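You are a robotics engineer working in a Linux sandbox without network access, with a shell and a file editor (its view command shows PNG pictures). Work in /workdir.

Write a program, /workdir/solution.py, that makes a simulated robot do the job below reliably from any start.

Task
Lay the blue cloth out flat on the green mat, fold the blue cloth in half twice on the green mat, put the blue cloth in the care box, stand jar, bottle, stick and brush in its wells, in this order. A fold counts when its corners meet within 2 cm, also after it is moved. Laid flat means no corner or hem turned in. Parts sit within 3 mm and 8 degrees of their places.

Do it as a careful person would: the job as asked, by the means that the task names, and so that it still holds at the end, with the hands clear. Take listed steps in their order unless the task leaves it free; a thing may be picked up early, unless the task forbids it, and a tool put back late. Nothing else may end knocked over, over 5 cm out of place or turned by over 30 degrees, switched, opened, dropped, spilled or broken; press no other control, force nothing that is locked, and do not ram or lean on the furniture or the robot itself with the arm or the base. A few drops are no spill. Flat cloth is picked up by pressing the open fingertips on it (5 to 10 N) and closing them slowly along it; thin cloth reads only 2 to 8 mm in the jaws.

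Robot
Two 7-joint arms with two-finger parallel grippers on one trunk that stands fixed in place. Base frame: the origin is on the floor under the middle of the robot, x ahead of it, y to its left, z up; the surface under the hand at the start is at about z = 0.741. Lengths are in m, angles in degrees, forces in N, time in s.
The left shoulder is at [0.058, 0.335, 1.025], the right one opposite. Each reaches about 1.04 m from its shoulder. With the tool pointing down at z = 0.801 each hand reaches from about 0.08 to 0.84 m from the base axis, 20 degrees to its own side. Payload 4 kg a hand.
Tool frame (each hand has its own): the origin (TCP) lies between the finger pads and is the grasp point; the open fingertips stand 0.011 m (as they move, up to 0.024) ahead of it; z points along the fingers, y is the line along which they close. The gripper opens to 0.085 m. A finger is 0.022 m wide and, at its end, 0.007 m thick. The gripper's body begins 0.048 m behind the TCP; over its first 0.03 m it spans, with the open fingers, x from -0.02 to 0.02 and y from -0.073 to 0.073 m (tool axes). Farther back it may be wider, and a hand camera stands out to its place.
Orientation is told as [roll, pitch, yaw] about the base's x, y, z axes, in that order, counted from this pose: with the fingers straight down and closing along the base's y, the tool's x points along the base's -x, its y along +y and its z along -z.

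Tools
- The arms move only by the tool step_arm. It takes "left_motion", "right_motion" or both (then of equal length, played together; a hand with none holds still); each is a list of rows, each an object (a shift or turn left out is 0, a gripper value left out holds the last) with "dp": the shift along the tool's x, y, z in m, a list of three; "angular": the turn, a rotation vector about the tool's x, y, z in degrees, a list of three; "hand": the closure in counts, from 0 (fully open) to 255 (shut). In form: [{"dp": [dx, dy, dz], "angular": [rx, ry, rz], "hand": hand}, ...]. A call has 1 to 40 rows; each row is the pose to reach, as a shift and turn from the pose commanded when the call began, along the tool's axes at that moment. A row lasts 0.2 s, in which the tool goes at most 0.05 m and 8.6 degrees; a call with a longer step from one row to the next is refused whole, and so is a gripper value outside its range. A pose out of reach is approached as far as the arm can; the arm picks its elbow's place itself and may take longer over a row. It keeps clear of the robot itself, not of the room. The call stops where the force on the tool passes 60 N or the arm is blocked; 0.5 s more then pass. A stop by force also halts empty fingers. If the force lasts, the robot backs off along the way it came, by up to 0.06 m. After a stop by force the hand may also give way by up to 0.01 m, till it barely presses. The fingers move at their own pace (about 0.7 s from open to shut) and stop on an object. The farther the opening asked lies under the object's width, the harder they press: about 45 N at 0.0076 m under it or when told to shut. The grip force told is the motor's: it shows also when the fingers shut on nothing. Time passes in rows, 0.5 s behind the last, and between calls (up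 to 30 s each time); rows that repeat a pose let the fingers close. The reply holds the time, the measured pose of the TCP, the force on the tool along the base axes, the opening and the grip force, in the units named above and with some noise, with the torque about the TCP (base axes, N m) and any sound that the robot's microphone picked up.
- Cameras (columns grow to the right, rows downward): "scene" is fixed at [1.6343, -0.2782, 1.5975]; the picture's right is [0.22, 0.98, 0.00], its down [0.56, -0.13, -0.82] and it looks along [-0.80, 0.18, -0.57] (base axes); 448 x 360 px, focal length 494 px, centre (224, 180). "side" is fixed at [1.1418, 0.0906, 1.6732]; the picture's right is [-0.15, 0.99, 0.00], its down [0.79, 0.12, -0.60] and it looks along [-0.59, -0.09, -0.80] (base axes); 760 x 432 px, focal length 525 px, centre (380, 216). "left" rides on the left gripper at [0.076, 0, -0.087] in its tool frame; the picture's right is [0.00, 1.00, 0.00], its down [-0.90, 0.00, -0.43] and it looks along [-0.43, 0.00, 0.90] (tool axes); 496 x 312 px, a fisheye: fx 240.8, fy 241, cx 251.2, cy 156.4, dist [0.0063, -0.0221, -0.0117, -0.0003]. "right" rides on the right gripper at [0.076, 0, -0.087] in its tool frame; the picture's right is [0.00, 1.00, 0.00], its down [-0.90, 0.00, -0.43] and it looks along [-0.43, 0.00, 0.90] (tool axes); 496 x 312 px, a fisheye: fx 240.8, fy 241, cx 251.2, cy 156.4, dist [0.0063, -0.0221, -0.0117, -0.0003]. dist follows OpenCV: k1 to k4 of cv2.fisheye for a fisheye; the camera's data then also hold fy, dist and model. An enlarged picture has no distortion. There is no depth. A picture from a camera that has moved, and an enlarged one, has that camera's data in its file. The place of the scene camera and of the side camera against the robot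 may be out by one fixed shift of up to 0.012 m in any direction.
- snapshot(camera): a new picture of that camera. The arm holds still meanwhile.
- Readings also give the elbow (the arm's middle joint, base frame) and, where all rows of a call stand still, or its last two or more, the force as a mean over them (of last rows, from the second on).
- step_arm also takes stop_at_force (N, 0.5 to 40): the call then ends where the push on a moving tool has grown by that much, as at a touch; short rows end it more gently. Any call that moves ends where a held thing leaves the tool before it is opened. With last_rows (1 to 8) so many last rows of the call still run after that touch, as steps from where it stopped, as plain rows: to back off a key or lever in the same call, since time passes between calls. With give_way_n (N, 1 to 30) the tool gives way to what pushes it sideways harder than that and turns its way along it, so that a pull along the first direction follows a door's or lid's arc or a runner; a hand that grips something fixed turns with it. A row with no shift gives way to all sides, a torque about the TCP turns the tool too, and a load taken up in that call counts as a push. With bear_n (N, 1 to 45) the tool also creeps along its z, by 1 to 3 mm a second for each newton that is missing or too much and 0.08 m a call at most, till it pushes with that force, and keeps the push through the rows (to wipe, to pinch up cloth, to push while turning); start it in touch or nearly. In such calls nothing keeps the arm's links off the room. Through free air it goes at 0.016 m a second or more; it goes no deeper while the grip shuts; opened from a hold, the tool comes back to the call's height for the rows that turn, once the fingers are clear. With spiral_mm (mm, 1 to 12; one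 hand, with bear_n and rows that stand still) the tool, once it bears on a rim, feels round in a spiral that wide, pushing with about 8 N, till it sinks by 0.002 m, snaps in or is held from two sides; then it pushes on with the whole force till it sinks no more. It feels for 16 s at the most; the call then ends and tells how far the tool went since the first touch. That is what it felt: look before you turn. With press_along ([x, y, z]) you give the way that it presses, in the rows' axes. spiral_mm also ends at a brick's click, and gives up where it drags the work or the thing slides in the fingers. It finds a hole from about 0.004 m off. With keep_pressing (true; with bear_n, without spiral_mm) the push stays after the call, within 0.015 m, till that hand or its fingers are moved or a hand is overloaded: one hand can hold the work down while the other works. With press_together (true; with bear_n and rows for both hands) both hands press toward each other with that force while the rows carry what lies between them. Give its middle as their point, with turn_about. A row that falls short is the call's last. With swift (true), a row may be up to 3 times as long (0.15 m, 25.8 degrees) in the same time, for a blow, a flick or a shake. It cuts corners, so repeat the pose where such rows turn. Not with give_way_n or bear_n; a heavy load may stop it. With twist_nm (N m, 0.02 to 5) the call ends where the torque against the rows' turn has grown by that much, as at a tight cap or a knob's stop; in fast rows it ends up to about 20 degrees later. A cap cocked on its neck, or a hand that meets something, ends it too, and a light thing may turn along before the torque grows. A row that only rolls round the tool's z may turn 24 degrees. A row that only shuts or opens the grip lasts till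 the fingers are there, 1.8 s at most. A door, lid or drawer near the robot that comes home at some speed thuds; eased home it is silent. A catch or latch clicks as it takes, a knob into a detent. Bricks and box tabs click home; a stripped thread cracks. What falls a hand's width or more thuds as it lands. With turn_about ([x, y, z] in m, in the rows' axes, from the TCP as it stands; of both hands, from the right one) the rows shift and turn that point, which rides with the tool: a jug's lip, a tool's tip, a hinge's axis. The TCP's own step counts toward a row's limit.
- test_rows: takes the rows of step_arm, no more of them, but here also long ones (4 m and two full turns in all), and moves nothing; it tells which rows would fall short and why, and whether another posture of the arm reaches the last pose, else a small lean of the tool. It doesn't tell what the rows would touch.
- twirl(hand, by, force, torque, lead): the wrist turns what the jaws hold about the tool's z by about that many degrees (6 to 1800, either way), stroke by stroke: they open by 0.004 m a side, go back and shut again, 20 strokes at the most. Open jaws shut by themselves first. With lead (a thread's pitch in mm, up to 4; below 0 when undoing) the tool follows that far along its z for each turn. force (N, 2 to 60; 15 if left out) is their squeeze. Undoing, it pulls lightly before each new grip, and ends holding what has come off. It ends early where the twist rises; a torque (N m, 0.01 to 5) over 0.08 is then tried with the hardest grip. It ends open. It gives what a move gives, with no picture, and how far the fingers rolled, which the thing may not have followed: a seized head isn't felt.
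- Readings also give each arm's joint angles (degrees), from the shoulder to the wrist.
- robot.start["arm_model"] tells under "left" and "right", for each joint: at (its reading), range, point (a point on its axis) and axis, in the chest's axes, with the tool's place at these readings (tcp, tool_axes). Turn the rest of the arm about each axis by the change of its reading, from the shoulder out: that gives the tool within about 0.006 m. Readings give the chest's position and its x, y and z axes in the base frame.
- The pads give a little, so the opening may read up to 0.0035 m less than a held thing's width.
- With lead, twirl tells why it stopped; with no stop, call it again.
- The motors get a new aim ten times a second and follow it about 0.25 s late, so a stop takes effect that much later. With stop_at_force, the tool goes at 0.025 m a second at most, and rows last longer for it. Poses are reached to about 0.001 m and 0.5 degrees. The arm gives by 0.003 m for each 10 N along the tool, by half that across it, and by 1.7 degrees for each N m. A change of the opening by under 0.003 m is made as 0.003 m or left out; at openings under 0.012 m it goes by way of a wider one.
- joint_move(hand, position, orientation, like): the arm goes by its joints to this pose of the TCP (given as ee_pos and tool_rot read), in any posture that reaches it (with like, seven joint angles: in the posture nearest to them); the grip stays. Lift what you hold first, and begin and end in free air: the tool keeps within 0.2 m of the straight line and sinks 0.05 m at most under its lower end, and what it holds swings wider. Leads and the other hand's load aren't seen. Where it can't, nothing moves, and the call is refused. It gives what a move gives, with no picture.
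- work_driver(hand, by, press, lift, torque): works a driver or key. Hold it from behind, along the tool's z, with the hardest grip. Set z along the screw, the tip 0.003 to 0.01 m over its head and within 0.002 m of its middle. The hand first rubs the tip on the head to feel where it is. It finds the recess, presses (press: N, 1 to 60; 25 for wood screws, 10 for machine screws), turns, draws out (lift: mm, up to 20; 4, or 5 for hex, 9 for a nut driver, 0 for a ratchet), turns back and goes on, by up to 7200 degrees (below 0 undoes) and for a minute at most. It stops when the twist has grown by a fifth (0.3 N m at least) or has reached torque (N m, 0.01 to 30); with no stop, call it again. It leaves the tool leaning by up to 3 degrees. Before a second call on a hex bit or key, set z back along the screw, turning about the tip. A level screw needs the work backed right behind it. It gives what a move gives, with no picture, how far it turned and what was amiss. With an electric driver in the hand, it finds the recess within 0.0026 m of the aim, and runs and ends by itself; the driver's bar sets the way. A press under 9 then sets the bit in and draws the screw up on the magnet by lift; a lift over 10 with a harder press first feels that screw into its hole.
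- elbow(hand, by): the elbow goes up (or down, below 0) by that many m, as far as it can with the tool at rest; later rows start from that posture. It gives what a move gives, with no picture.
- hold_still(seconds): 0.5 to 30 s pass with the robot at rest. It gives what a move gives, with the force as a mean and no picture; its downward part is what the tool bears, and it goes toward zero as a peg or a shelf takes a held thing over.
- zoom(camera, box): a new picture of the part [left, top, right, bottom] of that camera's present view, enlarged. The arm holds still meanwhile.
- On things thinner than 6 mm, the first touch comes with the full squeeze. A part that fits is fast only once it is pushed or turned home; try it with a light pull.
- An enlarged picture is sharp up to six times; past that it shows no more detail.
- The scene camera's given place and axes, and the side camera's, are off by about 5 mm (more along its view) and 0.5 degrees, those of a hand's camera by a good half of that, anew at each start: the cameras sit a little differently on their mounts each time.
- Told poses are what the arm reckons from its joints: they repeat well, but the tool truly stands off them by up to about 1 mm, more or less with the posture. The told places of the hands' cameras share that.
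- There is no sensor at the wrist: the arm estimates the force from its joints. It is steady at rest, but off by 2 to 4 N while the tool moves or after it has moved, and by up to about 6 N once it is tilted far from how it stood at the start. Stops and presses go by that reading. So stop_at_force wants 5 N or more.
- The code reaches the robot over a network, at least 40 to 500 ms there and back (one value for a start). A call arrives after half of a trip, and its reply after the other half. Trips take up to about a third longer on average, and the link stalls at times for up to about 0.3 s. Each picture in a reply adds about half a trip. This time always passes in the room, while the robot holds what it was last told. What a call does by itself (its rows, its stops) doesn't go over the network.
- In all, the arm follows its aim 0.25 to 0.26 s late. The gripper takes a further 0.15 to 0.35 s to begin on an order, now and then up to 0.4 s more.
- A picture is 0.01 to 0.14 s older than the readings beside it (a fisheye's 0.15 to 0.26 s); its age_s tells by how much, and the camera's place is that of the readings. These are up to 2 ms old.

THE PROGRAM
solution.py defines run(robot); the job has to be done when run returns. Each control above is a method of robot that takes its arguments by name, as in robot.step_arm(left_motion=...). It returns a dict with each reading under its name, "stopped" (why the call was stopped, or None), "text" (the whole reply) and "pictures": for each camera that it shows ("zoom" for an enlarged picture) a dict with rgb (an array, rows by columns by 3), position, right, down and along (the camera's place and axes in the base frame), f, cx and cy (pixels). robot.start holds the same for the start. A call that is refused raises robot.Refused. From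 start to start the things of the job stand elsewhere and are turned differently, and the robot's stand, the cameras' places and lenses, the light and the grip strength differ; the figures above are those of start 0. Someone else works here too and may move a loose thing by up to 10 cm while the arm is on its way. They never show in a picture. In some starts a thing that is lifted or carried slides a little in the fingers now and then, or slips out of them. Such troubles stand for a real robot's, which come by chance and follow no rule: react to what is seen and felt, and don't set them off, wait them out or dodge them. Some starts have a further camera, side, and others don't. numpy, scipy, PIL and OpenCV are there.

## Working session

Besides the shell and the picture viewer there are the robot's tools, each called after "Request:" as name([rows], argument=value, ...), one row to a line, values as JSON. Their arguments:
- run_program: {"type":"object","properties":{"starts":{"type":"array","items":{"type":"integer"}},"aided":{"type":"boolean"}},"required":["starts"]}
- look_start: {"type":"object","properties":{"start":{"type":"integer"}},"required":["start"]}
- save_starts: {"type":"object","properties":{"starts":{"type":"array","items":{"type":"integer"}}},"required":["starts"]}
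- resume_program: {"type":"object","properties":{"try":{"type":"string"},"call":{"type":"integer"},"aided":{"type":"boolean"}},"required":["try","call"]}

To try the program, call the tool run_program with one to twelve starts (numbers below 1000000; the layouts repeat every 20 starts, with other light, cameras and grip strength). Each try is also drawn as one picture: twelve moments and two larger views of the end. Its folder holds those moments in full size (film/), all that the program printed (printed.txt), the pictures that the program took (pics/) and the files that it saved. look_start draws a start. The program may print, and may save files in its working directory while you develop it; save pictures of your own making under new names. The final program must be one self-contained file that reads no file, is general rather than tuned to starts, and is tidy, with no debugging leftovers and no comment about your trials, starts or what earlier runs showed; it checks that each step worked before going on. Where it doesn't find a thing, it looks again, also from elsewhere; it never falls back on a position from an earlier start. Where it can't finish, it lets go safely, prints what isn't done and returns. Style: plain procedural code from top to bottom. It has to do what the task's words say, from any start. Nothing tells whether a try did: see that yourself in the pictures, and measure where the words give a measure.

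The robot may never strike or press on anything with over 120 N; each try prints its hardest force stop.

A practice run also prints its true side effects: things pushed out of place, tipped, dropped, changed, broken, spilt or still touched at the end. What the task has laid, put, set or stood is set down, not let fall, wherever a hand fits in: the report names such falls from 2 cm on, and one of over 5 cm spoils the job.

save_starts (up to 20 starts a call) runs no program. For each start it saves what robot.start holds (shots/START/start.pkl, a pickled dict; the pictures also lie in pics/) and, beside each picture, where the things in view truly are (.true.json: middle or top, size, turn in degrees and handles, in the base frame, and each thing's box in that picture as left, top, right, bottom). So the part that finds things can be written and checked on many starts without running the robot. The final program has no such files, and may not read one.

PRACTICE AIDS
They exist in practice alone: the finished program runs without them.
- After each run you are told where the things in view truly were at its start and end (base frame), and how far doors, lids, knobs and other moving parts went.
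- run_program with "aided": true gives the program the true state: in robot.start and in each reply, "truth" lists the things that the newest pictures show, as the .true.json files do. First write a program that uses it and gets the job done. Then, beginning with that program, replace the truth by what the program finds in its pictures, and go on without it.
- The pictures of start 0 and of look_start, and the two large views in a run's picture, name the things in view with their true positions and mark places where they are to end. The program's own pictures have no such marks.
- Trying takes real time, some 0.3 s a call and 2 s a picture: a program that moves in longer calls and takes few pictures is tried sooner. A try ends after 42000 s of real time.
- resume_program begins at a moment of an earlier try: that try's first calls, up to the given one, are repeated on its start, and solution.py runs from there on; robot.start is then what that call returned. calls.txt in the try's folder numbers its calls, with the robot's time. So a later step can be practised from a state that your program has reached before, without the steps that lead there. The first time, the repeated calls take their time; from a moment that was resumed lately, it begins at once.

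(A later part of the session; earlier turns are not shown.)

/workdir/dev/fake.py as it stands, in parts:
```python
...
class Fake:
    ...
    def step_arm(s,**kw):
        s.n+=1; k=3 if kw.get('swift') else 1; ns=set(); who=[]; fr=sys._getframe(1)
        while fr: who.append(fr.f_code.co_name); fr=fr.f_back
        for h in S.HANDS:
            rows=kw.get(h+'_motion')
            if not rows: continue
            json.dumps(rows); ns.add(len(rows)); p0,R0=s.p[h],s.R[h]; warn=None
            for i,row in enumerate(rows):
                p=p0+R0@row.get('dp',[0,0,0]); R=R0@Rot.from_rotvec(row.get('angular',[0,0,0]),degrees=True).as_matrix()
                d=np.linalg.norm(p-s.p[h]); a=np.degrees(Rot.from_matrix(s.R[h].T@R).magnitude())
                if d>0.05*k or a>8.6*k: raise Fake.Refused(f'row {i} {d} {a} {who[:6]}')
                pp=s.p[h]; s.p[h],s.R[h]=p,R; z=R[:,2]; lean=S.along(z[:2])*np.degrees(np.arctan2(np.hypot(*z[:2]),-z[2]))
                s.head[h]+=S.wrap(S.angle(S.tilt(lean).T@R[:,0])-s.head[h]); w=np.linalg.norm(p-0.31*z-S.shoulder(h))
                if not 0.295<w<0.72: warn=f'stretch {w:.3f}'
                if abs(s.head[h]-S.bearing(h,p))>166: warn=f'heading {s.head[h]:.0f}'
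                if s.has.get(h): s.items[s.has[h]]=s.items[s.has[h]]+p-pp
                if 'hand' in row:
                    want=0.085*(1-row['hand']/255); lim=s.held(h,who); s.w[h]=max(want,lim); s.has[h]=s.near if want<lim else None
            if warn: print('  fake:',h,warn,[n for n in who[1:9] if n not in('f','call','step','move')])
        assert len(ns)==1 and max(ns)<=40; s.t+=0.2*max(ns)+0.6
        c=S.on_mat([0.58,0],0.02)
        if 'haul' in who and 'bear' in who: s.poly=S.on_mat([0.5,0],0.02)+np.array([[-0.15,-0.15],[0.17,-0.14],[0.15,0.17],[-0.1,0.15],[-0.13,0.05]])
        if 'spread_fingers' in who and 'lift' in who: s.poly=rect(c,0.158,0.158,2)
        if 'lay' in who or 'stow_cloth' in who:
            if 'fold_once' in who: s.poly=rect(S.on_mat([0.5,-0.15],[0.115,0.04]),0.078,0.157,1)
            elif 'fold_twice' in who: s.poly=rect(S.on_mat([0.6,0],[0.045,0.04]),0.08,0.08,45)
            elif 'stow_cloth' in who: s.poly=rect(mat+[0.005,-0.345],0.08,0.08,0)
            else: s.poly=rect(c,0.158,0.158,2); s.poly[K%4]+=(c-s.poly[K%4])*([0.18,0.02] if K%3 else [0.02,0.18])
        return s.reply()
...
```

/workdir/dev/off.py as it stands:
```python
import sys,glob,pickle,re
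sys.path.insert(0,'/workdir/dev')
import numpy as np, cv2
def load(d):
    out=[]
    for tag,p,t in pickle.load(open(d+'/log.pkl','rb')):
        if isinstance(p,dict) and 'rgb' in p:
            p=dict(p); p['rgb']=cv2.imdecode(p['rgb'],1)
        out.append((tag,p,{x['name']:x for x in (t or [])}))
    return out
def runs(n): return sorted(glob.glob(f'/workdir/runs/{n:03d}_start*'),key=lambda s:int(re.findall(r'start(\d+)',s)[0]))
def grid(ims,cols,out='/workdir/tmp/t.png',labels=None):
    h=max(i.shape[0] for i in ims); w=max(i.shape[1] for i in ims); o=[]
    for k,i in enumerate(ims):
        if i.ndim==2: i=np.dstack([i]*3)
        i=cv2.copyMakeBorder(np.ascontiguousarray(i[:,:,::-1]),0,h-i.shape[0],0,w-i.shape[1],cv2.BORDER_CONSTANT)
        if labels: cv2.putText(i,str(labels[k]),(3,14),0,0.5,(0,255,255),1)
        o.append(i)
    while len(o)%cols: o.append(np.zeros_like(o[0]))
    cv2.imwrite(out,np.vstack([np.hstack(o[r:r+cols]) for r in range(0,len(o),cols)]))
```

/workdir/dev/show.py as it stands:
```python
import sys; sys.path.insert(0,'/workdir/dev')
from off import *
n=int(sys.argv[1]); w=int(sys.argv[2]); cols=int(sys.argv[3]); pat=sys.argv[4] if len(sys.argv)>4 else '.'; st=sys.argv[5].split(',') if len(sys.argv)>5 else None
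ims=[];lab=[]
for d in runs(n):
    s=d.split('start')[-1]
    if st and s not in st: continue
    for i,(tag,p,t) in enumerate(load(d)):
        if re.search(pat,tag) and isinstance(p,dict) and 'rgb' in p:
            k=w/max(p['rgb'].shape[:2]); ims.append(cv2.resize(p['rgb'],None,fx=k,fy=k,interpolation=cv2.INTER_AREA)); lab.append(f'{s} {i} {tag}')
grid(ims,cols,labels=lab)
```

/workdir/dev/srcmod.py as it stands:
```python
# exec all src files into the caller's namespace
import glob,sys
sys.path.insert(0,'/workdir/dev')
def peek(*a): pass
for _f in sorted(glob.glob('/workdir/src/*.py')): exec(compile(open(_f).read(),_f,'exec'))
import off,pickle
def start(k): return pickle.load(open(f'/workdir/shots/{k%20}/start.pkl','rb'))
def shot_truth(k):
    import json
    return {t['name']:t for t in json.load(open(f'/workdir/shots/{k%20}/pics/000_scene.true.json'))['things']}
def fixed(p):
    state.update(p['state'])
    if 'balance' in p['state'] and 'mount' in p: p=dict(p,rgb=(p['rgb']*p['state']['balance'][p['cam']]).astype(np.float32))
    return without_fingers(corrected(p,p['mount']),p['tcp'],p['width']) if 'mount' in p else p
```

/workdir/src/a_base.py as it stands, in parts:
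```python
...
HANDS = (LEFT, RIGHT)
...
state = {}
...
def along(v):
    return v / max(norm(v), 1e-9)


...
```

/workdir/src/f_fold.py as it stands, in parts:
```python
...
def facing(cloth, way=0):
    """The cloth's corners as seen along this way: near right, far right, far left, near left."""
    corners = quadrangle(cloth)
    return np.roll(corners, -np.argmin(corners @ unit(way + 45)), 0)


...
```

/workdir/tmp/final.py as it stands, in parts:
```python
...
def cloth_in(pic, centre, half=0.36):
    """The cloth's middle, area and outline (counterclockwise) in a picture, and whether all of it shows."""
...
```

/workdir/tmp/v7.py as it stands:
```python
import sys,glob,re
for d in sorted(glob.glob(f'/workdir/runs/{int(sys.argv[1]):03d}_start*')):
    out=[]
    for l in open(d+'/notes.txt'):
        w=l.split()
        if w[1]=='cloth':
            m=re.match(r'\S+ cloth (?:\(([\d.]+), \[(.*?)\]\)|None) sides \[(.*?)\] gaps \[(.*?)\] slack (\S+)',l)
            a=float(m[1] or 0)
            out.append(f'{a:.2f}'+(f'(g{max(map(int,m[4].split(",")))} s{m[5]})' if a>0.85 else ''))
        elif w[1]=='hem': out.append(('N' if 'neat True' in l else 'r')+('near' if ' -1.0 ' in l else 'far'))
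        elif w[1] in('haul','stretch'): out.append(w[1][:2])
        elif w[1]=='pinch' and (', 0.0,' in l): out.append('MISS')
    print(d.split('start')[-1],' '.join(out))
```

```bash
cd /workdir; rm tmp/notes.txt; timeout 500 python3 dev/fake.py 3 2>&1 | tail -5; head -40 tmp/notes.txt | cut -c1-200
```

```text
Stopped: the cloth could not be laid flat. Not in the box: blue cloth, jar, bottle, stick, brush.
done [] wall (0.228, 23.7)
calls 249 time 498
21.5 refined 12 [-0.0006, -0.0001, 0.0001, -0.0004, 0.001, 0.0, 0.0001, -0.0] 0.1217 [-0.135, -0.275, -0.135, -0.3334, -0.135, -0.3832, -0.135, -0.4278]
23.7 cloth (0.28, [109, 248, 160, 143, 107, 198]) sides [288, 386, 7, 187] gaps [3, 57, 61, 56] slack 310
23.7 haul
41.3 cloth (0.28, [109, 248, 160, 143, 107, 198]) sides [311, 270, 301, 322] gaps [2, 3, 17, 4] slack 59
41.3 hem [0.6329, 0.1186] [0.6513, -0.1558] 1.0 neat True 0
49.5 pinch ('l', 0.003, 30.0) ('r', 0.003, 30.0)
53.1 taut 0.007 0.282 [0, 0, 0] 0.003 0.003
70.9 cloth (0.28, [109, 248, 160, 143, 107, 198]) sides [316, 314, 289, 316] gaps [3, 3, 2, 3] slack 29
70.9 threads [5.0, 0.0, -0.0, 0.0, -1.0, -1.0, 1.0, -2.0, 4.0]
70.9 hem [0.4777, 0.0829] [0.4855, -0.1771] -1.0 neat True 0
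79.1 pinch ('l', 0.003, 30.0) ('r', 0.003, 30.0)
83.1 taut 0.0219 0.282 [0, 0, 0] 0.003 0.003
100.7 cloth (0.28, [109, 248, 160, 143, 107, 198]) sides [316, 314, 289, 316] gaps [3, 3, 2, 3] slack 29
100.7 threads [5.0, 0.0, -0.0, 0.0, -1.0, -1.0, 1.0, -2.0, 4.0]
100.7 hem [0.6737, 0.1081] [0.6839, -0.1689] 1.0 neat True 0
108.9 pinch ('l', 0.003, 30.0) ('r', 0.003, 30.0)
112.5 taut 0.0048 0.282 [0, 0, 0] 0.003 0.003
130.3 cloth (0.28, [109, 248, 160, 143, 107, 198]) sides [316, 314, 289, 316] gaps [3, 3, 2, 3] slack 29
130.3 threads [5.0, 0.0, -0.0, 0.0, -1.0, -1.0, 1.0, -2.0, 4.0]
130.3 hem [0.4777, 0.0829] [0.4855, -0.1771] -1.0 neat True 0
138.5 pinch ('l', 0.003, 30.0) ('r', 0.003, 30.0)
142.5 taut 0.0219 0.282 [0, 0, 0] 0.003 0.003
160.1 cloth (0.28, [109, 248, 160, 143, 107, 198]) sides [316, 314, 289, 316] gaps [3, 3, 2, 3] slack 29
160.1 threads [5.0, 0.0, -0.0, 0.0, -1.0, -1.0, 1.0, -2.0, 4.0]
160.1 hem [0.6737, 0.1081] [0.6839, -0.1689] 1.0 neat True 0
168.3 pinch ('l', 0.003, 30.0) ('r', 0.003, 30.0)
171.9 taut 0.0048 0.282 [0, 0, 0] 0.003 0.003
189.7 cloth (0.28, [109, 248, 160, 143, 107, 198]) sides [316, 314, 289, 316] gaps [3, 3, 2, 3] slack 29
189.7 threads [5.0, 0.0, -0.0, 0.0, -1.0, -1.0, 1.0, -2.0, 4.0]
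189.7 hem [0.4777, 0.0829] [0.4855, -0.1771] -1.0 neat True 0
197.9 pinch ('l', 0.003, 30.0) ('r', 0.003, 30.0)
201.9 taut 0.0219 0.282 [0, 0, 0] 0.003 0.003
219.5 cloth (0.28, [109, 248, 160, 143, 107, 198]) sides [316, 314, 289, 316] gaps [3, 3, 2, 3] slack 29
219.5 threads [5.0, 0.0, -0.0, 0.0, -1.0, -1.0, 1.0, -2.0, 4.0]
219.5 hem [0.6737, 0.1081] [0.6839, -0.1689] 1.0 neat True 0
227.7 pinch ('l', 0.003, 30.0) ('r', 0.003, 30.0)
231.3 taut 0.0048 0.282 [0, 0, 0] 0.003 0.003
249.1 cloth (0.28, [109, 248, 160, 143, 107, 198]) sides [316, 314, 289, 316] gaps [3, 3, 2, 3] slack 29
249.1 threads [5.0, 0.0, -0.0, 0.0, -1.0, -1.0, 1.0, -2.0, 4.0]
249.1 hem [0.4777, 0.0829] [0.4855, -0.1771] -1.0 neat True 0
```

```bash
cd /workdir; sed -i 's/(\[0.18,0.02\] if K%3 else \[0.02,0.18\])/np.array([0.18,0.02])/' dev/fake.py; rm tmp/notes.txt; timeout 550 python3 dev/fake.py 3 2>&1 | tail -8; grep -c . tmp/notes.txt
```

```text
done ['jar', 'bottle', 'stick', 'brush'] wall (0.199, 299.1)
calls 164 time 312
54
```

Request:
run_program(starts=[40,41,42,43,45,48,50,54], aided=true)

```text
start 40: the program ran to its end; ended at 565 s after 334 calls; force stops 0; side effects: none; picture: runs/039_start40/film.png
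truly, at the start (base frame, m): blue cloth middle [0.78, 0.292, 0.759], its own corners [[0.661, 0.288, 0.741], [0.763, 0.268, 0.741], [0.91, 0.366, 0.741], [0.758, 0.218, 0.741]], 27% lying open; green mat top [0.61, 0.0, 0.741], turned -90.0 degrees; care box top [0.615, -0.345, 0.746], turned -90.0 degrees; polish jar middle [0.505, 0.229, 0.764], turned 25.0 degrees; dip bottle middle [0.521, 0.35, 0.777], turned 100.0 degrees; rouge stick middle [0.405, 0.465, 0.769], turned -119.0 degrees; dusting brush middle [0.518, 0.285, 0.777], turned -69.0 degrees; walnut care box middle [0.58, -0.345, 0.755], turned -90.0 degrees
truly, at the end (base frame, m): blue cloth middle [0.616, -0.342, 0.749], its own corners [[0.694, -0.267, 0.75], [0.683, -0.269, 0.75], [0.689, -0.269, 0.747], [0.688, -0.269, 0.748]], 27% lying open; green mat top [0.61, 0.0, 0.741], turned -90.0 degrees; care box top [0.616, -0.345, 0.746], turned -90.0 degrees; polish jar middle [0.476, -0.274, 0.773], turned 12.0 degrees; dip bottle middle [0.476, -0.332, 0.787], turned 102.0 degrees; rouge stick middle [0.475, -0.382, 0.779], turned -76.0 degrees; dusting brush middle [0.476, -0.427, 0.787], turned -69.0 degrees; walnut care box middle [0.58, -0.345, 0.755], turned -90.0 degrees
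  ! 145.4 spread_fingers/lift stopped in row 4 (left hand): the held thing left the tool; the comman 
  ! 173.9 spread_fingers/lift stopped in row 4 (left hand): the held thing left the tool; the comman 
  ! 300.9 set_down/bring stopped in row 10 (left hand): the held thing left the tool; the comma 
  ! 352.5 set_down/bring stopped in row 13 (left hand): the held thing left the tool; the comma 
  ! 424.3 set_down/bring stopped in row 13 (left hand): the held thing left the tool; the comma 
done ['jar', 'bottle', 'stick', 'brush'] wall (0.115, 551.4)

start 41: the program ran to its end; ended at 575 s after 329 calls; force stops 0; side effects: none; picture: runs/039_start41/film.png
truly, at the start (base frame, m): blue cloth middle [0.753, 0.34, 0.758], its own corners [[0.637, 0.357, 0.741], [0.737, 0.341, 0.741], [0.877, 0.406, 0.741], [0.726, 0.272, 0.741]], 26% lying open; green mat top [0.61, 0.05, 0.741], turned -90.0 degrees; care box top [0.615, -0.295, 0.746], turned -90.0 degrees; polish jar middle [0.519, 0.359, 0.763], turned 53.0 degrees; dip bottle middle [0.66, 0.492, 0.777], turned -113.0 degrees; rouge stick middle [0.456, 0.497, 0.769], turned 116.0 degrees; dusting brush middle [0.512, 0.42, 0.777], turned 12.0 degrees
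truly, at the end (base frame, m): blue cloth middle [0.617, -0.291, 0.749], its own corners [[0.701, -0.221, 0.754], [0.685, -0.224, 0.752], [0.685, -0.223, 0.747], [0.693, -0.222, 0.747]], 26% lying open; green mat top [0.61, 0.05, 0.741], turned -90.0 degrees; care box top [0.615, -0.295, 0.746], turned -90.0 degrees; polish jar middle [0.476, -0.224, 0.773], turned 54.0 degrees; dip bottle middle [0.477, -0.282, 0.787], turned -116.0 degrees; rouge stick middle [0.475, -0.332, 0.779], turned 117.0 degrees; dusting brush middle [0.476, -0.378, 0.787], turned 12.0 degrees; walnut care box middle [0.58, -0.295, 0.755], turned -90.0 degrees
  ! 245.4 spread_fingers/lift stopped in row 3 (left hand): the held thing left the tool; the comman 
  ! 261.9 spread_fingers/lift stopped in row 3 (right hand): the held thing left the tool; the comma 
done ['jar', 'bottle', 'stick', 'brush'] wall (0.103, 339.2)

start 42: the program ran to its end; ended at 437 s after 259 calls; force stops 0; side effects: none; picture: runs/039_start42/film.png
truly, at the start (base frame, m): blue cloth middle [0.689, 0.199, 0.759], its own corners [[0.575, 0.231, 0.741], [0.663, 0.201, 0.74], [0.842, 0.229, 0.741], [0.653, 0.122, 0.741]], 28% lying open; green mat top [0.56, -0.1, 0.741], turned -90.0 degrees; care box top [0.565, -0.445, 0.746], turned -90.0 degrees; polish jar middle [0.515, 0.188, 0.763], turned 91.0 degrees; dip bottle middle [0.401, 0.339, 0.777], turned 24.0 degrees; rouge stick middle [0.5, 0.245, 0.769], turned 130.0 degrees; dusting brush middle [0.446, 0.227, 0.777], turned -143.0 degrees; walnut care box middle [0.53, -0.445, 0.755], turned -90.0 degrees
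truly, at the end (base frame, m): blue cloth middle [0.569, -0.44, 0.749], its own corners [[0.647, -0.365, 0.751], [0.636, -0.37, 0.75], [0.644, -0.37, 0.747], [0.643, -0.368, 0.748]], 27% lying open; green mat top [0.56, -0.1, 0.741], turned -90.0 degrees; care box top [0.566, -0.445, 0.746], turned -90.0 degrees; polish jar middle [0.427, -0.372, 0.773], turned 90.0 degrees; dip bottle middle [0.427, -0.432, 0.787], turned 27.0 degrees; rouge stick middle [0.427, -0.482, 0.779], turned 131.0 degrees; dusting brush middle [0.427, -0.528, 0.787], turned -143.0 degrees; walnut care box middle [0.53, -0.445, 0.755], turned -90.0 degrees
  ! 131.4 spread_fingers/lift stopped in row 3 (left hand): the held thing left the tool; the comman 
done ['jar', 'bottle', 'stick', 'brush'] wall (0.19, 430.4)

start 43: the program ran to its end; ended at 573 s after 304 calls; force stops 0; side effects: none; picture: runs/039_start43/film.png
truly, at the start (base frame, m): blue cloth middle [0.662, 0.196, 0.76], its own corners [[0.535, 0.237, 0.743], [0.641, 0.211, 0.741], [0.783, 0.225, 0.741], [0.626, 0.105, 0.742]], 28% lying open; green mat top [0.56, -0.05, 0.741], turned -90.0 degrees; care box top [0.565, -0.395, 0.746], turned -90.0 degrees; polish jar middle [0.419, 0.383, 0.763], turned 174.0 degrees; dip bottle middle [0.533, 0.378, 0.777], turned 17.0 degrees; rouge stick middle [0.445, 0.229, 0.769], turned 25.0 degrees; dusting brush middle [0.377, 0.237, 0.777], turned -53.0 degrees; walnut care box middle [0.53, -0.395, 0.755], turned -90.0 degrees
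truly, at the end (base frame, m): blue cloth middle [0.575, -0.395, 0.749], its own corners [[0.641, -0.307, 0.752], [0.639, -0.33, 0.756], [0.639, -0.316, 0.747], [0.64, -0.312, 0.748]], 26% lying open; green mat top [0.56, -0.05, 0.741], turned -90.0 degrees; care box top [0.565, -0.395, 0.746], turned -90.0 degrees; polish jar middle [0.427, -0.324, 0.773], turned 174.0 degrees; dip bottle middle [0.426, -0.382, 0.787], turned 16.0 degrees; rouge stick middle [0.427, -0.432, 0.779], turned 26.0 degrees; dusting brush middle [0.377, 0.237, 0.777], turned -53.0 degrees; walnut care box middle [0.53, -0.395, 0.755], turned -90.0 degrees
  ! 139.2 spread_fingers/lift stopped in row 3 (left hand): the held thing left the tool; the comman 
  ! 272.5 put_cloth_away/stow_cloth stopped in row 6 (right hand): the held thing left the tool; the comma 
Stopped: the brush could not be stood in its well. Not in the box: brush.
done ['jar', 'bottle', 'stick'] wall (0.184, 479.8)

start 45: the program ran to its end; ended at 441 s after 271 calls; force stops 0; side effects: none; picture: runs/039_start45/film.png
truly, at the start (base frame, m): blue cloth middle [0.675, 0.167, 0.761], its own corners [[0.562, 0.206, 0.741], [0.654, 0.179, 0.74], [0.805, 0.167, 0.741], [0.639, 0.085, 0.742]], 28% lying open; green mat top [0.51, -0.1, 0.741], turned -90.0 degrees; care box top [0.515, -0.445, 0.746], turned -90.0 degrees; polish jar middle [0.404, 0.166, 0.763], turned -88.0 degrees; dip bottle middle [0.346, 0.23, 0.777], turned 8.0 degrees; rouge stick middle [0.535, 0.307, 0.769], turned 68.0 degrees; dusting brush middle [0.335, 0.286, 0.777], turned -109.0 degrees; walnut care box middle [0.48, -0.445, 0.755], turned -90.0 degrees
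truly, at the end (base frame, m): blue cloth middle [0.516, -0.442, 0.749], its own corners [[0.596, -0.367, 0.752], [0.581, -0.37, 0.75], [0.592, -0.371, 0.747], [0.59, -0.37, 0.748]], 27% lying open; green mat top [0.51, -0.1, 0.741], turned -90.0 degrees; care box top [0.515, -0.446, 0.746], turned -90.0 degrees; polish jar middle [0.375, -0.375, 0.773], turned -89.0 degrees; dip bottle middle [0.376, -0.434, 0.787], turned 9.0 degrees; rouge stick middle [0.375, -0.484, 0.779], turned 68.0 degrees; dusting brush middle [0.376, -0.529, 0.787], turned -109.0 degrees; walnut care box middle [0.48, -0.446, 0.755], turned -90.0 degrees
done ['jar', 'bottle', 'stick', 'brush'] wall (0.183, 434.6)

start 48: the program ran to its end; ended at 489 s after 245 calls; force stops 0; side effects: none; picture: runs/039_start48/film.png
truly, at the start (base frame, m): blue cloth middle [0.659, 0.123, 0.759], its own corners [[0.548, 0.148, 0.741], [0.644, 0.109, 0.741], [0.791, 0.177, 0.741], [0.623, 0.043, 0.742]], 29% lying open; green mat top [0.51, -0.15, 0.741], turned -90.0 degrees; care box top [0.515, -0.495, 0.746], turned -90.0 degrees; polish jar middle [0.332, 0.242, 0.763], turned 135.0 degrees; dip bottle middle [0.407, 0.249, 0.777], turned -65.0 degrees; rouge stick middle [0.376, 0.109, 0.769], turned 44.0 degrees; dusting brush middle [0.351, 0.154, 0.777], turned -10.0 degrees; walnut care box middle [0.48, -0.495, 0.755], turned -90.0 degrees
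truly, at the end (base frame, m): blue cloth middle [0.518, -0.492, 0.749], its own corners [[0.601, -0.421, 0.754], [0.582, -0.417, 0.75], [0.594, -0.426, 0.747], [0.596, -0.423, 0.748]], 26% lying open; green mat top [0.51, -0.15, 0.741], turned -90.0 degrees; care box top [0.515, -0.495, 0.746], turned -90.0 degrees; polish jar middle [0.375, -0.423, 0.773], turned 135.0 degrees; dip bottle middle [0.376, -0.482, 0.787], turned -65.0 degrees; rouge stick middle [0.375, -0.532, 0.779], turned 44.0 degrees; dusting brush middle [0.375, -0.577, 0.787], turned -10.0 degrees; walnut care box middle [0.48, -0.495, 0.755], turned -90.0 degrees
peek 389 is not a number from 0 to 360
peek 425 is not a number from 0 to 360
peek 430 is not a number from 0 to 360
peek 431 is not a number from 0 to 360
peek 429 is not a number from 0 to 360
peek 428 is not a number from 0 to 360
peek 426 is not a number from 0 to 360
peek 426 is not a number from 0 to 360
peek 429 is not a number from 0 to 360
peek 428 is not a number from 0 to 360
peek 426 is not a number from 0 to 360
peek 426 is not a number from 0 to 360
peek 403 is not a number from 0 to 360
peek 421 is not a number from 0 to 360
peek 411 is not a number from 0 to 360
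peek 425 is not a number from 0 to 360
peek 392 is not a number from 0 to 360
peek 416 is not a number from 0 to 360
peek 431 is not a number from 0 to 360
peek 431 is not a number from 0 to 360
  ! 165.0 spread_fingers/lift stopped in row 3 (right hand): the held thing left the tool; the comma 
peek 390 is not a number from 0 to 360
peek 421 is not a number from 0 to 360
peek 430 is not a number from 0 to 360
peek 431 is not a number from 0 to 360
peek 404 is not a number from 0 to 360
peek 418 is not a number from 0 to 360
peek 426 is not a number from 0 to 360
peek 426 is not a number from 0 to 360
done ['jar', 'bottle', 'stick', 'brush'] wall (0.191, 373.7)

start 50: the program ran to its end; ended at 494 s after 271 calls; force stops 0; side effects: none; picture: runs/039_start50/film.png
truly, at the start (base frame, m): blue cloth middle [0.833, 0.165, 0.76], its own corners [[0.727, 0.224, 0.741], [0.81, 0.17, 0.741], [0.972, 0.124, 0.741], [0.776, 0.123, 0.741]], 28% lying open; green mat top [0.71, -0.1, 0.741], turned -90.0 degrees; care box top [0.715, -0.445, 0.746], turned -90.0 degrees; polish jar middle [0.667, 0.325, 0.763], turned 136.0 degrees; dip bottle middle [0.539, 0.364, 0.777], turned -157.0 degrees; rouge stick middle [0.6, 0.279, 0.769], turned -126.0 degrees; dusting brush middle [0.598, 0.155, 0.777], turned 33.0 degrees; walnut care box middle [0.68, -0.445, 0.755], turned -90.0 degrees
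truly, at the end (base frame, m): blue cloth middle [0.666, -0.047, 0.75], its own corners [[0.61, 0.082, 0.742], [0.657, -0.15, 0.743], [0.836, -0.091, 0.742], [0.694, 0.015, 0.743]], 44% lying open; green mat top [0.71, -0.1, 0.741], turned -90.0 degrees; care box top [0.715, -0.445, 0.746], turned -90.0 degrees; polish jar middle [0.667, 0.325, 0.763], turned 136.0 degrees; dip bottle middle [0.539, 0.364, 0.777], turned -157.0 degrees; rouge stick middle [0.6, 0.279, 0.769], turned -126.0 degrees; dusting brush middle [0.598, 0.155, 0.777], turned 33.0 degrees; walnut care box middle [0.68, -0.445, 0.755], turned -90.0 degrees
  ! 110.9 spread_fingers/lift stopped in row 3 (right hand): the held thing left the tool; the comma 
  ! 160.7 spread_fingers/lift stopped in row 3 (left hand): the held thing left the tool; the comman 
  ! 176.6 spread_fingers/lift stopped in row 4 (left hand): the held thing left the tool; the comman 
  ! 191.9 spread_fingers/lift stopped in row 3 (right hand): the held thing left the tool; the comma 
  ! 409.9 shake_out/tauten stopped in row 9 (left hand): the held thing left the tool; the comman 
Stopped: the cloth could not be laid flat. Not in the box: blue cloth, jar, bottle, stick, brush.
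done [] wall (0.219, 312.2)

start 54: the program ran to its end; ended at 514 s after 217 calls; force stops 0; side effects: none; picture: runs/039_start54/film.png
truly, at the start (base frame, m): blue cloth middle [0.784, 0.129, 0.759], its own corners [[0.684, 0.187, 0.741], [0.757, 0.134, 0.741], [0.944, 0.111, 0.741], [0.74, 0.118, 0.755]], 24% lying open; green mat top [0.66, -0.1, 0.741], turned -90.0 degrees; care box top [0.665, -0.445, 0.746], turned -90.0 degrees; polish jar middle [0.49, 0.242, 0.763], turned -56.0 degrees; dip bottle middle [0.589, 0.166, 0.777], turned 71.0 degrees; rouge stick middle [0.728, 0.282, 0.769], turned 176.0 degrees; dusting brush middle [0.498, 0.157, 0.777], turned 17.0 degrees
truly, at the end (base frame, m): blue cloth middle [0.666, -0.08, 0.756], its own corners [[0.622, -0.045, 0.742], [0.66, -0.205, 0.742], [0.588, -0.192, 0.755], [0.662, 0.021, 0.742]], 34% lying open; green mat top [0.66, -0.1, 0.741], turned -90.0 degrees; care box top [0.665, -0.445, 0.746], turned -90.0 degrees; polish jar middle [0.49, 0.242, 0.763], turned -56.0 degrees; dip bottle middle [0.589, 0.166, 0.777], turned 71.0 degrees; rouge stick middle [0.728, 0.282, 0.769], turned 176.0 degrees; dusting brush middle [0.498, 0.157, 0.777], turned 17.0 degrees; walnut care box middle [0.63, -0.445, 0.755], turned -90.0 degrees
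peek 366 is not a number from 0 to 360
peek 376 is not a number from 0 to 360
peek 376 is not a number from 0 to 360
peek 376 is not a number from 0 to 360
peek 371 is not a number from 0 to 360
peek 370 is not a number from 0 to 360
peek 370 is not a number from 0 to 360
peek 376 is not a number from 0 to 360
peek 371 is not a number from 0 to 360
peek 370 is not a number from 0 to 360
peek 370 is not a number from 0 to 360
peek 363 is not a number from 0 to 360
peek 374 is not a number from 0 to 360
peek 362 is not a number from 0 to 360
peek 376 is not a number from 0 to 360
peek 376 is not a number from 0 to 360
  ! 252.8 shake_out/tauten stopped in row 7 (right hand): the held thing left the tool; the comma 
  ! 496.9 shake_out/tauten stopped in row 8 (right hand): the held thing left the tool; the comma 
Stopped: the cloth could not be laid flat. Not in the box: blue cloth, jar, bottle, stick, brush.
done [] wall (0.233, 31.1)
```

```bash
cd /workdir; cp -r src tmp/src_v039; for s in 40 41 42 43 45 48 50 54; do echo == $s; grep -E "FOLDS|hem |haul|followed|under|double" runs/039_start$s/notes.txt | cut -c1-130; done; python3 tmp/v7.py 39
```

```text
== 40
48.4 haul
72.1 haul
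93.0 hem [0.6484, 0.1462] [0.6756, -0.1342] 1.0 neat True 0
206.8 FOLDS 0 (0.49, [8, 321, 316, 314, 309, 5])
218.6 followed 0.004
232.3 under [-19.9009, -0.0651] True 0.0043
243.2 double 0.0033 0.0043
259.2 FOLDS 1 (0.27, [11, 9, 9, 5, 4, 1])
283.4 FOLDS 2 (0.27, [11, 6, 7, 7, 5, 1])
== 41
48.7 haul
73.8 haul
94.3 hem [0.5986, 0.22] [0.6758, -0.0484] 1.0 neat True 0
161.7 hem [0.4986, 0.1791] [0.4874, -0.0993] -1.0 neat True 0
296.0 FOLDS 0 (0.49, [12, 317, 311, 306, 300, 7])
309.2 followed 0.003
322.4 under [-19.5002, -0.0342] True 0.0019
329.8 double 0.0022 0.0019
345.3 FOLDS 1 (0.27, [17, 22, 12, 9, 9, 11])
369.0 FOLDS 2 (0.26, [16, 18, 11, 5, 10, 8])
== 42
40.8 haul
61.0 hem [0.5696, 0.0598] [0.6169, -0.2157] 1.0 neat True 0
165.3 FOLDS 0 (0.51, [9, 320, 314, 313, 307, 6])
178.9 followed 0.001
192.7 under [-19.4985, 0.2382] True 0.0028
204.6 double 0.0024 0.0028
220.9 FOLDS 1 (0.27, [12, 9, 7, 6, 7, 2])
245.2 FOLDS 2 (0.27, [12, 8, 6, 8, 8, 2])
== 43
51.9 haul
73.0 hem [0.5679, 0.1191] [0.6196, -0.1557] 1.0 neat True 0
175.7 FOLDS 0 (0.51, [11, 319, 314, 309, 304, 6])
190.0 followed 0.005
200.8 under [-19.5967, 0.4092] -0.013 0.0016
215.0 followed 0.001
230.6 under [-19.7979, 0.4097] -0.022 0.0032
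244.1 double 0.0032 0.0032
261.5 FOLDS 1 (0.28, [19, 16, 9, 11, 15, 8])
284.0 FOLDS 2 (0.27, [19, 17, 9, 9, 14, 9])
312.8 FOLDS 2 (0.26, [23, 10, 6, 17, 20, 4])
== 45
36.7 haul
58.5 hem [0.5503, 0.0417] [0.5744, -0.2334] 1.0 neat True 0
177.7 FOLDS 0 (0.52, [11, 323, 314, 313, 304, 9])
189.4 followed 0.001
202.8 under [-19.2995, 0.1676] True 0.004
214.8 double 0.0024 0.004
230.8 FOLDS 1 (0.27, [14, 9, 9, 8, 7, 1])
253.5 FOLDS 2 (0.27, [15, 7, 8, 11, 9, 2])
== 48
54.1 haul
77.1 hem [0.5354, -0.0004] [0.5745, -0.2731] 1.0 neat True 0
204.2 FOLDS 0 (0.53, [8, 319, 313, 311, 305, 6])
218.8 followed 0.003
234.4 under [-19.3995, 0.1354] True 0.0019
243.5 double 0.0025 0.0019
261.0 FOLDS 1 (0.26, [20, 12, 9, 14, 15, 4])
292.1 FOLDS 2 (0.26, [20, 11, 8, 15, 15, 4])
== 50
40.6 haul
60.9 hem [0.7153, 0.0398] [0.7494, -0.238] 1.0 neat True 0
115.4 hem [0.5977, 0.0689] [0.5813, -0.2123] -1.0 neat True 0
236.6 FOLDS 0 (0.51, [12, 323, 317, 311, 305, 7])
249.6 followed 0.005
263.0 under [-13.5986, -0.2196] -0.019 0.0021
274.4 double 0.0036 0.0021
290.3 FOLDS 1 (0.26, [12, 16, 6, 6, 8, 10])
315.7 FOLDS 2 (0.27, [34, 17, 6, 21, 31, 13])
350.8 haul
366.6 haul
382.7 hem [0.7822, -0.0516] [0.8287, -0.2207] 1.0 neat False 0
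426.2 haul
454.0 haul
473.1 hem [0.5822, 0.0402] [0.6583, -0.1555] -1.0 neat False 1
== 54
49.4 haul
75.5 hem [0.6245, 0.0295] [0.6911, -0.2362] 1.0 neat True 0
102.6 hem [0.5872, 0.011] [0.5283, -0.2549] -1.0 neat True 1
142.2 hem [0.6045, 0.0166] [0.6975, -0.1632] 1.0 neat True 0
183.4 hem [0.5672, -0.0085] [0.7043, -0.1646] -1.0 neat False 0
227.4 hem [0.5696, 0.041] [0.7113, -0.1298] 1.0 neat True 0
274.0 haul
295.1 hem [0.7353, -0.0544] [0.7149, -0.2179] 1.0 neat False 0
342.0 hem [0.6555, 0.0258] [0.5643, -0.1621] -1.0 neat False 0
382.0 hem [0.5875, 0.0317] [0.6024, -0.1776] -1.0 neat True 0
426.9 hem [0.6567, 0.0404] [0.6784, -0.1944] 1.0 neat True 0
473.1 hem [0.6182, 0.0387] [0.5736, -0.1718] -1.0 neat True 0
40 0.27 ha 0.28 ha 0.89(g10 s76) Nfar 0.72 st 0.79 st 0.88(g11 s38) st 0.97(g7 s13) 0.49 0.27 0.27
41 0.26 ha 0.27 ha 0.84 Nfar 0.75 st 0.84 st 0.94(g14 s21) Nnear 0.73 st 0.79 st 0.87(g12 s55) st 0.96(g10 s25) st 0.97(g11 s15) 0.49 0.27 0.26
42 0.28 ha 0.79 Nfar 0.73 st 0.81 st 0.91(g10 s37) st 0.98(g8 s15) 0.51 0.27 0.27
43 0.28 ha 0.79 Nfar 0.78 st 0.86(g9 s48) st 0.98(g6 s10) 0.51 0.28 0.27 0.26
45 0.28 ha 0.79 Nfar 0.71 st 0.78 st 0.85 st 0.96(g10 s20) st 0.98(g6 s7) 0.52 0.27 0.27
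48 0.29 ha 0.79 Nfar 0.74 st 0.83 st 0.94(g13 s30) st 0.97(g5 s11) 0.53 0.26 0.26
50 0.28 ha 0.77 Nfar 0.78 st 0.86(g9 s48) st Nnear 0.74 st 0.81 st 0.89(g9 s41) st 0.96(g9 s18) st 0.97(g9 s11) 0.51 0.26 0.27 0.29 ha 0.24 ha 0.45 rfar 0.37 ha 0.25 ha 0.45 rnear MISS
54 0.24 ha 0.64 Nfar MISS 0.65 Nnear 0.45 Nfar 0.52 rnear 0.54 Nfar 0.28 ha 0.39 rfar 0.51 rnear 0.68 Nnear 0.51 Nfar 0.54 Nnear
```

```bash
cd /workdir; cat > tmp/w1.py <<'EOF'
import sys,re,ast,glob,numpy as np
n=int(sys.argv[1])
for d in sorted(glob.glob(f'/workdir/runs/{n:03d}_start*')):
    s=d.split('start')[-1]; notes=[l.split() for l in open(d+'/notes.txt') if 'FOLDS' in l]
    rows=[]
    for l in open(d+'/steps.txt'):
        m=re.search(r'(\[\[.*\]\])\s*$',l)
        if m: rows.append((float(l.split()[1]),l.split()[3],np.array(ast.literal_eval(m.group(1)))))
    for f in notes:
        t=float(f[0]); C=[r for r in rows if r[0]<=t+0.01][-1][2]*1000; k=int(f[2])
        if k==0:
            o=np.argsort(C[:,1]); out=[]
            for pair in (o[2:],o[:2]):
                top,bot=pair[np.argsort(-C[pair,2])]; out.append((f'{top}on{bot}',np.round(C[top]-C[bot]).astype(int).tolist()))
            print(s,t,'fold1 L,R top-bottom',out)
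        else:
            a=np.radians(-45 if k==1 else 0); R=np.array([[np.cos(a),np.sin(a)],[-np.sin(a),np.cos(a)]])
            P=(C[:,:2]-C[:,:2].mean(0))@R.T; print(s,t,'fold2' if k==1 else 'stow ',[(i,*np.round(P[i]).astype(int).tolist(),int(C[i,2]-741)) for i in np.argsort(C[:,2]).tolist()])
EOF
python3 tmp/w1.py 39; grep -E "fits|take" runs/039_start43/notes.txt | tail -22 | cut -c1-150; python3 dev/plans.py 39 50,54 look_at_cloth 0.22 8
```

```text
40 206.8 fold1 L,R top-bottom [('1on0', [-3, -7, 0]), ('2on3', [0, -5, 1])]
40 259.2 fold2 [(2, -1, -1, 1), (3, -1, 0, 2), (1, -4, -1, 5), (0, 6, 2, 5)]
40 283.4 stow  [(2, 0, 0, 6), (3, 0, 0, 7), (1, -6, 0, 9), (0, 6, 2, 9)]
41 296.0 fold1 L,R top-bottom [('1on0', [-4, -11, 2]), ('2on3', [-1, -6, 3])]
41 345.3 fold2 [(3, 2, 0, 1), (2, -9, 1, 1), (1, -4, -4, 7), (0, 11, 2, 8)]
41 369.0 stow  [(3, 2, 0, 6), (2, -6, 0, 6), (1, -6, -2, 11), (0, 10, 2, 13)]
42 165.3 fold1 L,R top-bottom [('1on0', [-5, -7, 1]), ('2on3', [1, -6, 1])]
42 220.9 fold2 [(2, -1, -2, 1), (3, 1, 0, 2), (1, -5, -3, 5), (0, 4, 5, 5)]
42 245.2 stow  [(2, 1, -2, 6), (3, 1, 0, 7), (1, -6, -2, 9), (0, 5, 3, 10)]
43 175.7 fold1 L,R top-bottom [('1on0', [-3, -10, 4]), ('2on3', [-3, -5, 0])]
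43 261.5 fold2 [(2, -4, -4, 1), (3, -1, 4, 2), (0, 5, 9, 6), (1, 0, -9, 10)]
43 284.0 stow  [(2, -5, -2, 1), (3, 2, 4, 2), (0, 10, 4, 5), (1, -6, -4, 10)]
43 312.8 stow  [(2, -1, 0, 6), (3, 0, 4, 7), (0, 1, 9, 11), (1, -1, -14, 15)]
45 177.7 fold1 L,R top-bottom [('1on0', [-4, -10, 0]), ('2on3', [3, -9, 0])]
45 230.8 fold2 [(2, 0, -1, 1), (3, -1, -1, 2), (1, -6, -2, 5), (0, 7, 4, 6)]
45 253.5 stow  [(2, 2, -1, 6), (3, 0, -1, 7), (1, -9, -1, 9), (0, 6, 2, 11)]
48 204.2 fold1 L,R top-bottom [('0on1', [-1, 8, 2]), ('2on3', [-2, -6, 0])]
48 261.0 fold2 [(2, 0, -4, 1), (3, 3, -1, 2), (1, -11, 5, 4), (0, 8, 0, 9)]
48 292.1 stow  [(2, 1, -4, 6), (3, 3, -1, 7), (1, -11, 5, 9), (0, 8, 1, 13)]
50 236.6 fold1 L,R top-bottom [('0on1', [-2, 12, 2]), ('2on3', [-3, -6, 0])]
50 290.3 fold2 [(2, -6, -4, 1), (3, 2, 3, 2), (1, -1, -4, 5), (0, 6, 5, 5)]
50 315.7 stow  [(3, -1, 10, 6), (2, -5, -2, 6), (1, 3, -21, 9), (0, 3, 13, 9)]
454.8 fits ('stick', 0.72, None, ([0, -1], 0.741, 0))
461.4 take right stick 0.0248 -0.0004 ([1, 0], 0.741, 0)
489.4 fits ('brush', 0.31, None, ([25, 78], 0.74, 0))
494.1 fits
497.4 fits
500.9 fits
504.5 fits ('brush', 0.32, None, ([-558, 376], 0.74, 0))
508.5 fits ('brush', 0.33, None, ([-49, 621], 0.74, 0))
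511.8 fits
515.5 fits
518.9 fits
522.4 fits
527.9 fits
532.1 fits
535.7 fits
539.7 fits ('brush', 0.45, None, ([1, 1], 0.74, 0))
547.3 fits ('brush', 0.32, None, ([24, 78], 0.74, 0))
552.2 fits
556.2 fits
559.5 fits
563.6 fits
569.4 fits
```

View /workdir/tmp/t.png

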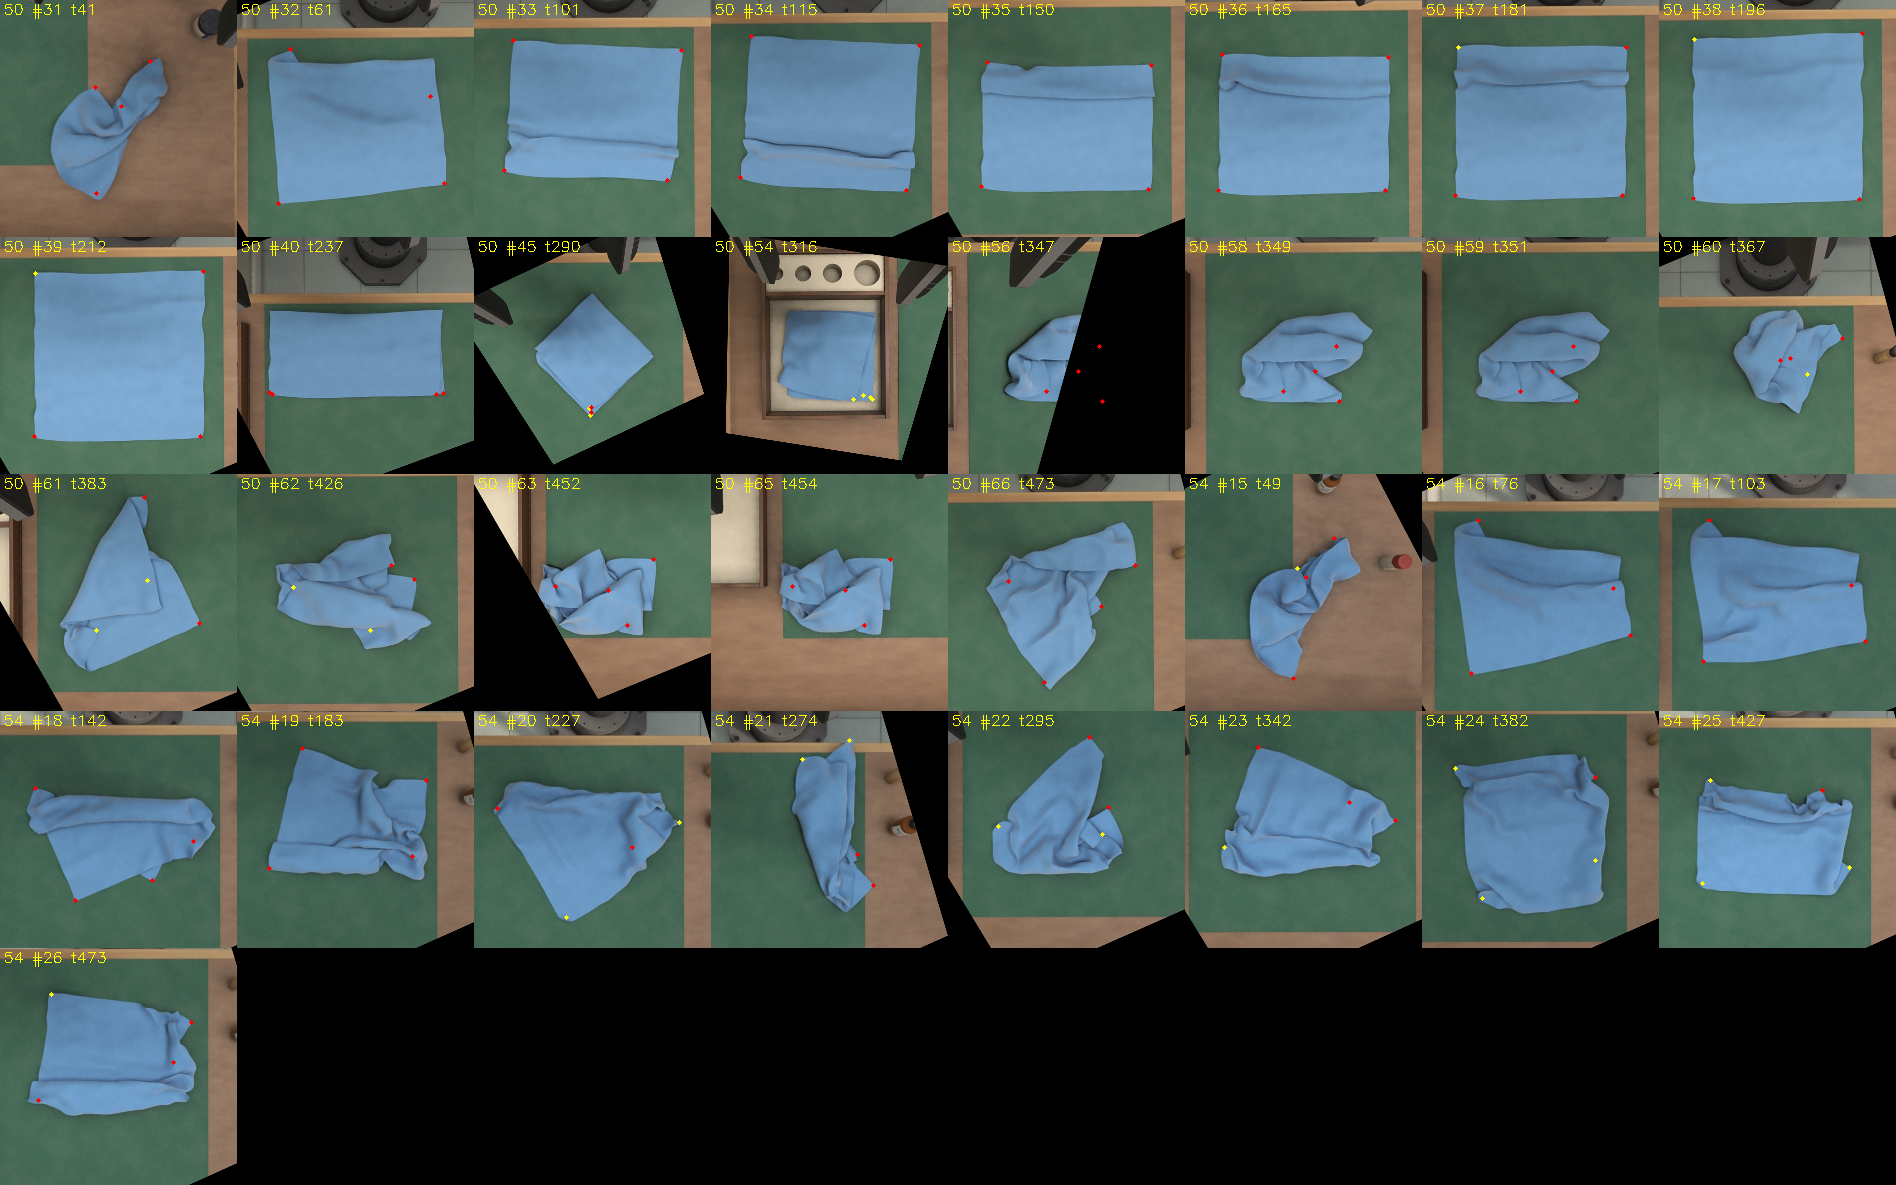

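```bash
cd /workdir; cat > tmp/w2.py <<'EOF'
import sys,re; sys.path.insert(0,'/workdir/dev')
from srcmod import *
for n in map(int,sys.argv[1:]):
  for d in off.runs(n):
    L=[(tag,p,T) for tag,p,T in off.load(d) if 'look_at_cloth' in tag and isinstance(p,dict) and 'rgb' in p and p['cam'] in HANDS and p.get('model')!='fisheye' and 'blue cloth' in T]
    for (t0,p0,T0),(t1,p1,T1) in zip(L,L[1:]):
        if T0['blue cloth']['lies_open']>0.93 and 0.45<T1['blue cloth']['lies_open']<0.56:
            C0=np.array(T0['blue cloth']['own_corners'])[:,:2]; C1=np.array(T1['blue cloth']['own_corners'])[:,:2]
            o=np.argsort(np.arctan2(*(C0-C0.mean(0)).T[::-1])); nr,fr,fl,nl=o; F=C0[o]
            state['table']=p0['state']['table']; state['balance']=p0['state']['balance']
            cl=cloth_in(fixed(p0),C0.mean(0)); Q=facing(cl)
            def sh(F):
                u=along(F[2]+F[3]-F[0]-F[1]); return np.round([(F[2]-F[3])@u*1000,(F[1]-F[0])@u*1000]).tolist()
            print(n,d[-2:],'far-near along line: true',sh(F),'seen',sh(Q),' after fold near-far L',np.round((C1[nl]-C1[fl])*1000),'R',np.round((C1[nr]-C1[fr])*1000),'near ids',nl,nr)
EOF
python3 tmp/w2.py 39 36 35 34 2>&1 | tail -40; python3 dev/show.py 39 400 5 'quarter|tow|stow_cloth' 43,50,42
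```

```text
39 40 far-near along line: true [-11.0, -6.0] seen [-6.0, 4.0]  after fold near-far L [3. 7.] R [0. 5.] near ids 0 3
39 41 far-near along line: true [-17.0, -21.0] seen [-8.0, -5.0]  after fold near-far L [ 4. 11.] R [1. 6.] near ids 0 3
39 42 far-near along line: true [-12.0, -10.0] seen [-6.0, -4.0]  after fold near-far L [5. 7.] R [-1.  6.] near ids 0 3
39 43 far-near along line: true [-10.0, -7.0] seen [-5.0, -3.0]  after fold near-far L [ 3. 10.] R [3. 5.] near ids 0 3
39 45 far-near along line: true [-18.0, -10.0] seen [-6.0, -5.0]  after fold near-far L [ 4. 10.] R [-3.  9.] near ids 0 3
39 48 far-near along line: true [-10.0, 1.0] seen [-8.0, -2.0]  after fold near-far L [-1.  8.] R [2. 6.] near ids 0 3
39 50 far-near along line: true [-6.0, -3.0] seen [-7.0, -6.0]  after fold near-far L [-2. 12.] R [3. 6.] near ids 0 3
36 20 far-near along line: true [-18.0, -13.0] seen [-13.0, -15.0]  after fold near-far L [ 1. 18.] R [18. 16.] near ids 0 3
36 21 far-near along line: true [-15.0, -7.0] seen [-6.0, -1.0]  after fold near-far L [ 6. 12.] R [1. 5.] near ids 0 3
36 22 far-near along line: true [-21.0, -15.0] seen [-7.0, -15.0]  after fold near-far L [ 0. 14.] R [-8.  9.] near ids 0 3
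36 30 far-near along line: true [-11.0, -7.0] seen [-4.0, -15.0]  after fold near-far L [0. 7.] R [-1.  7.] near ids 0 3
36 31 far-near along line: true [-17.0, -11.0] seen [-14.0, -14.0]  after fold near-far L [-3. 25.] R [30. 20.] near ids 0 3
36 35 far-near along line: true [-6.0, -16.0] seen [6.0, -16.0]  after fold near-far L [-4. 11.] R [-2.  7.] near ids 0 3
```

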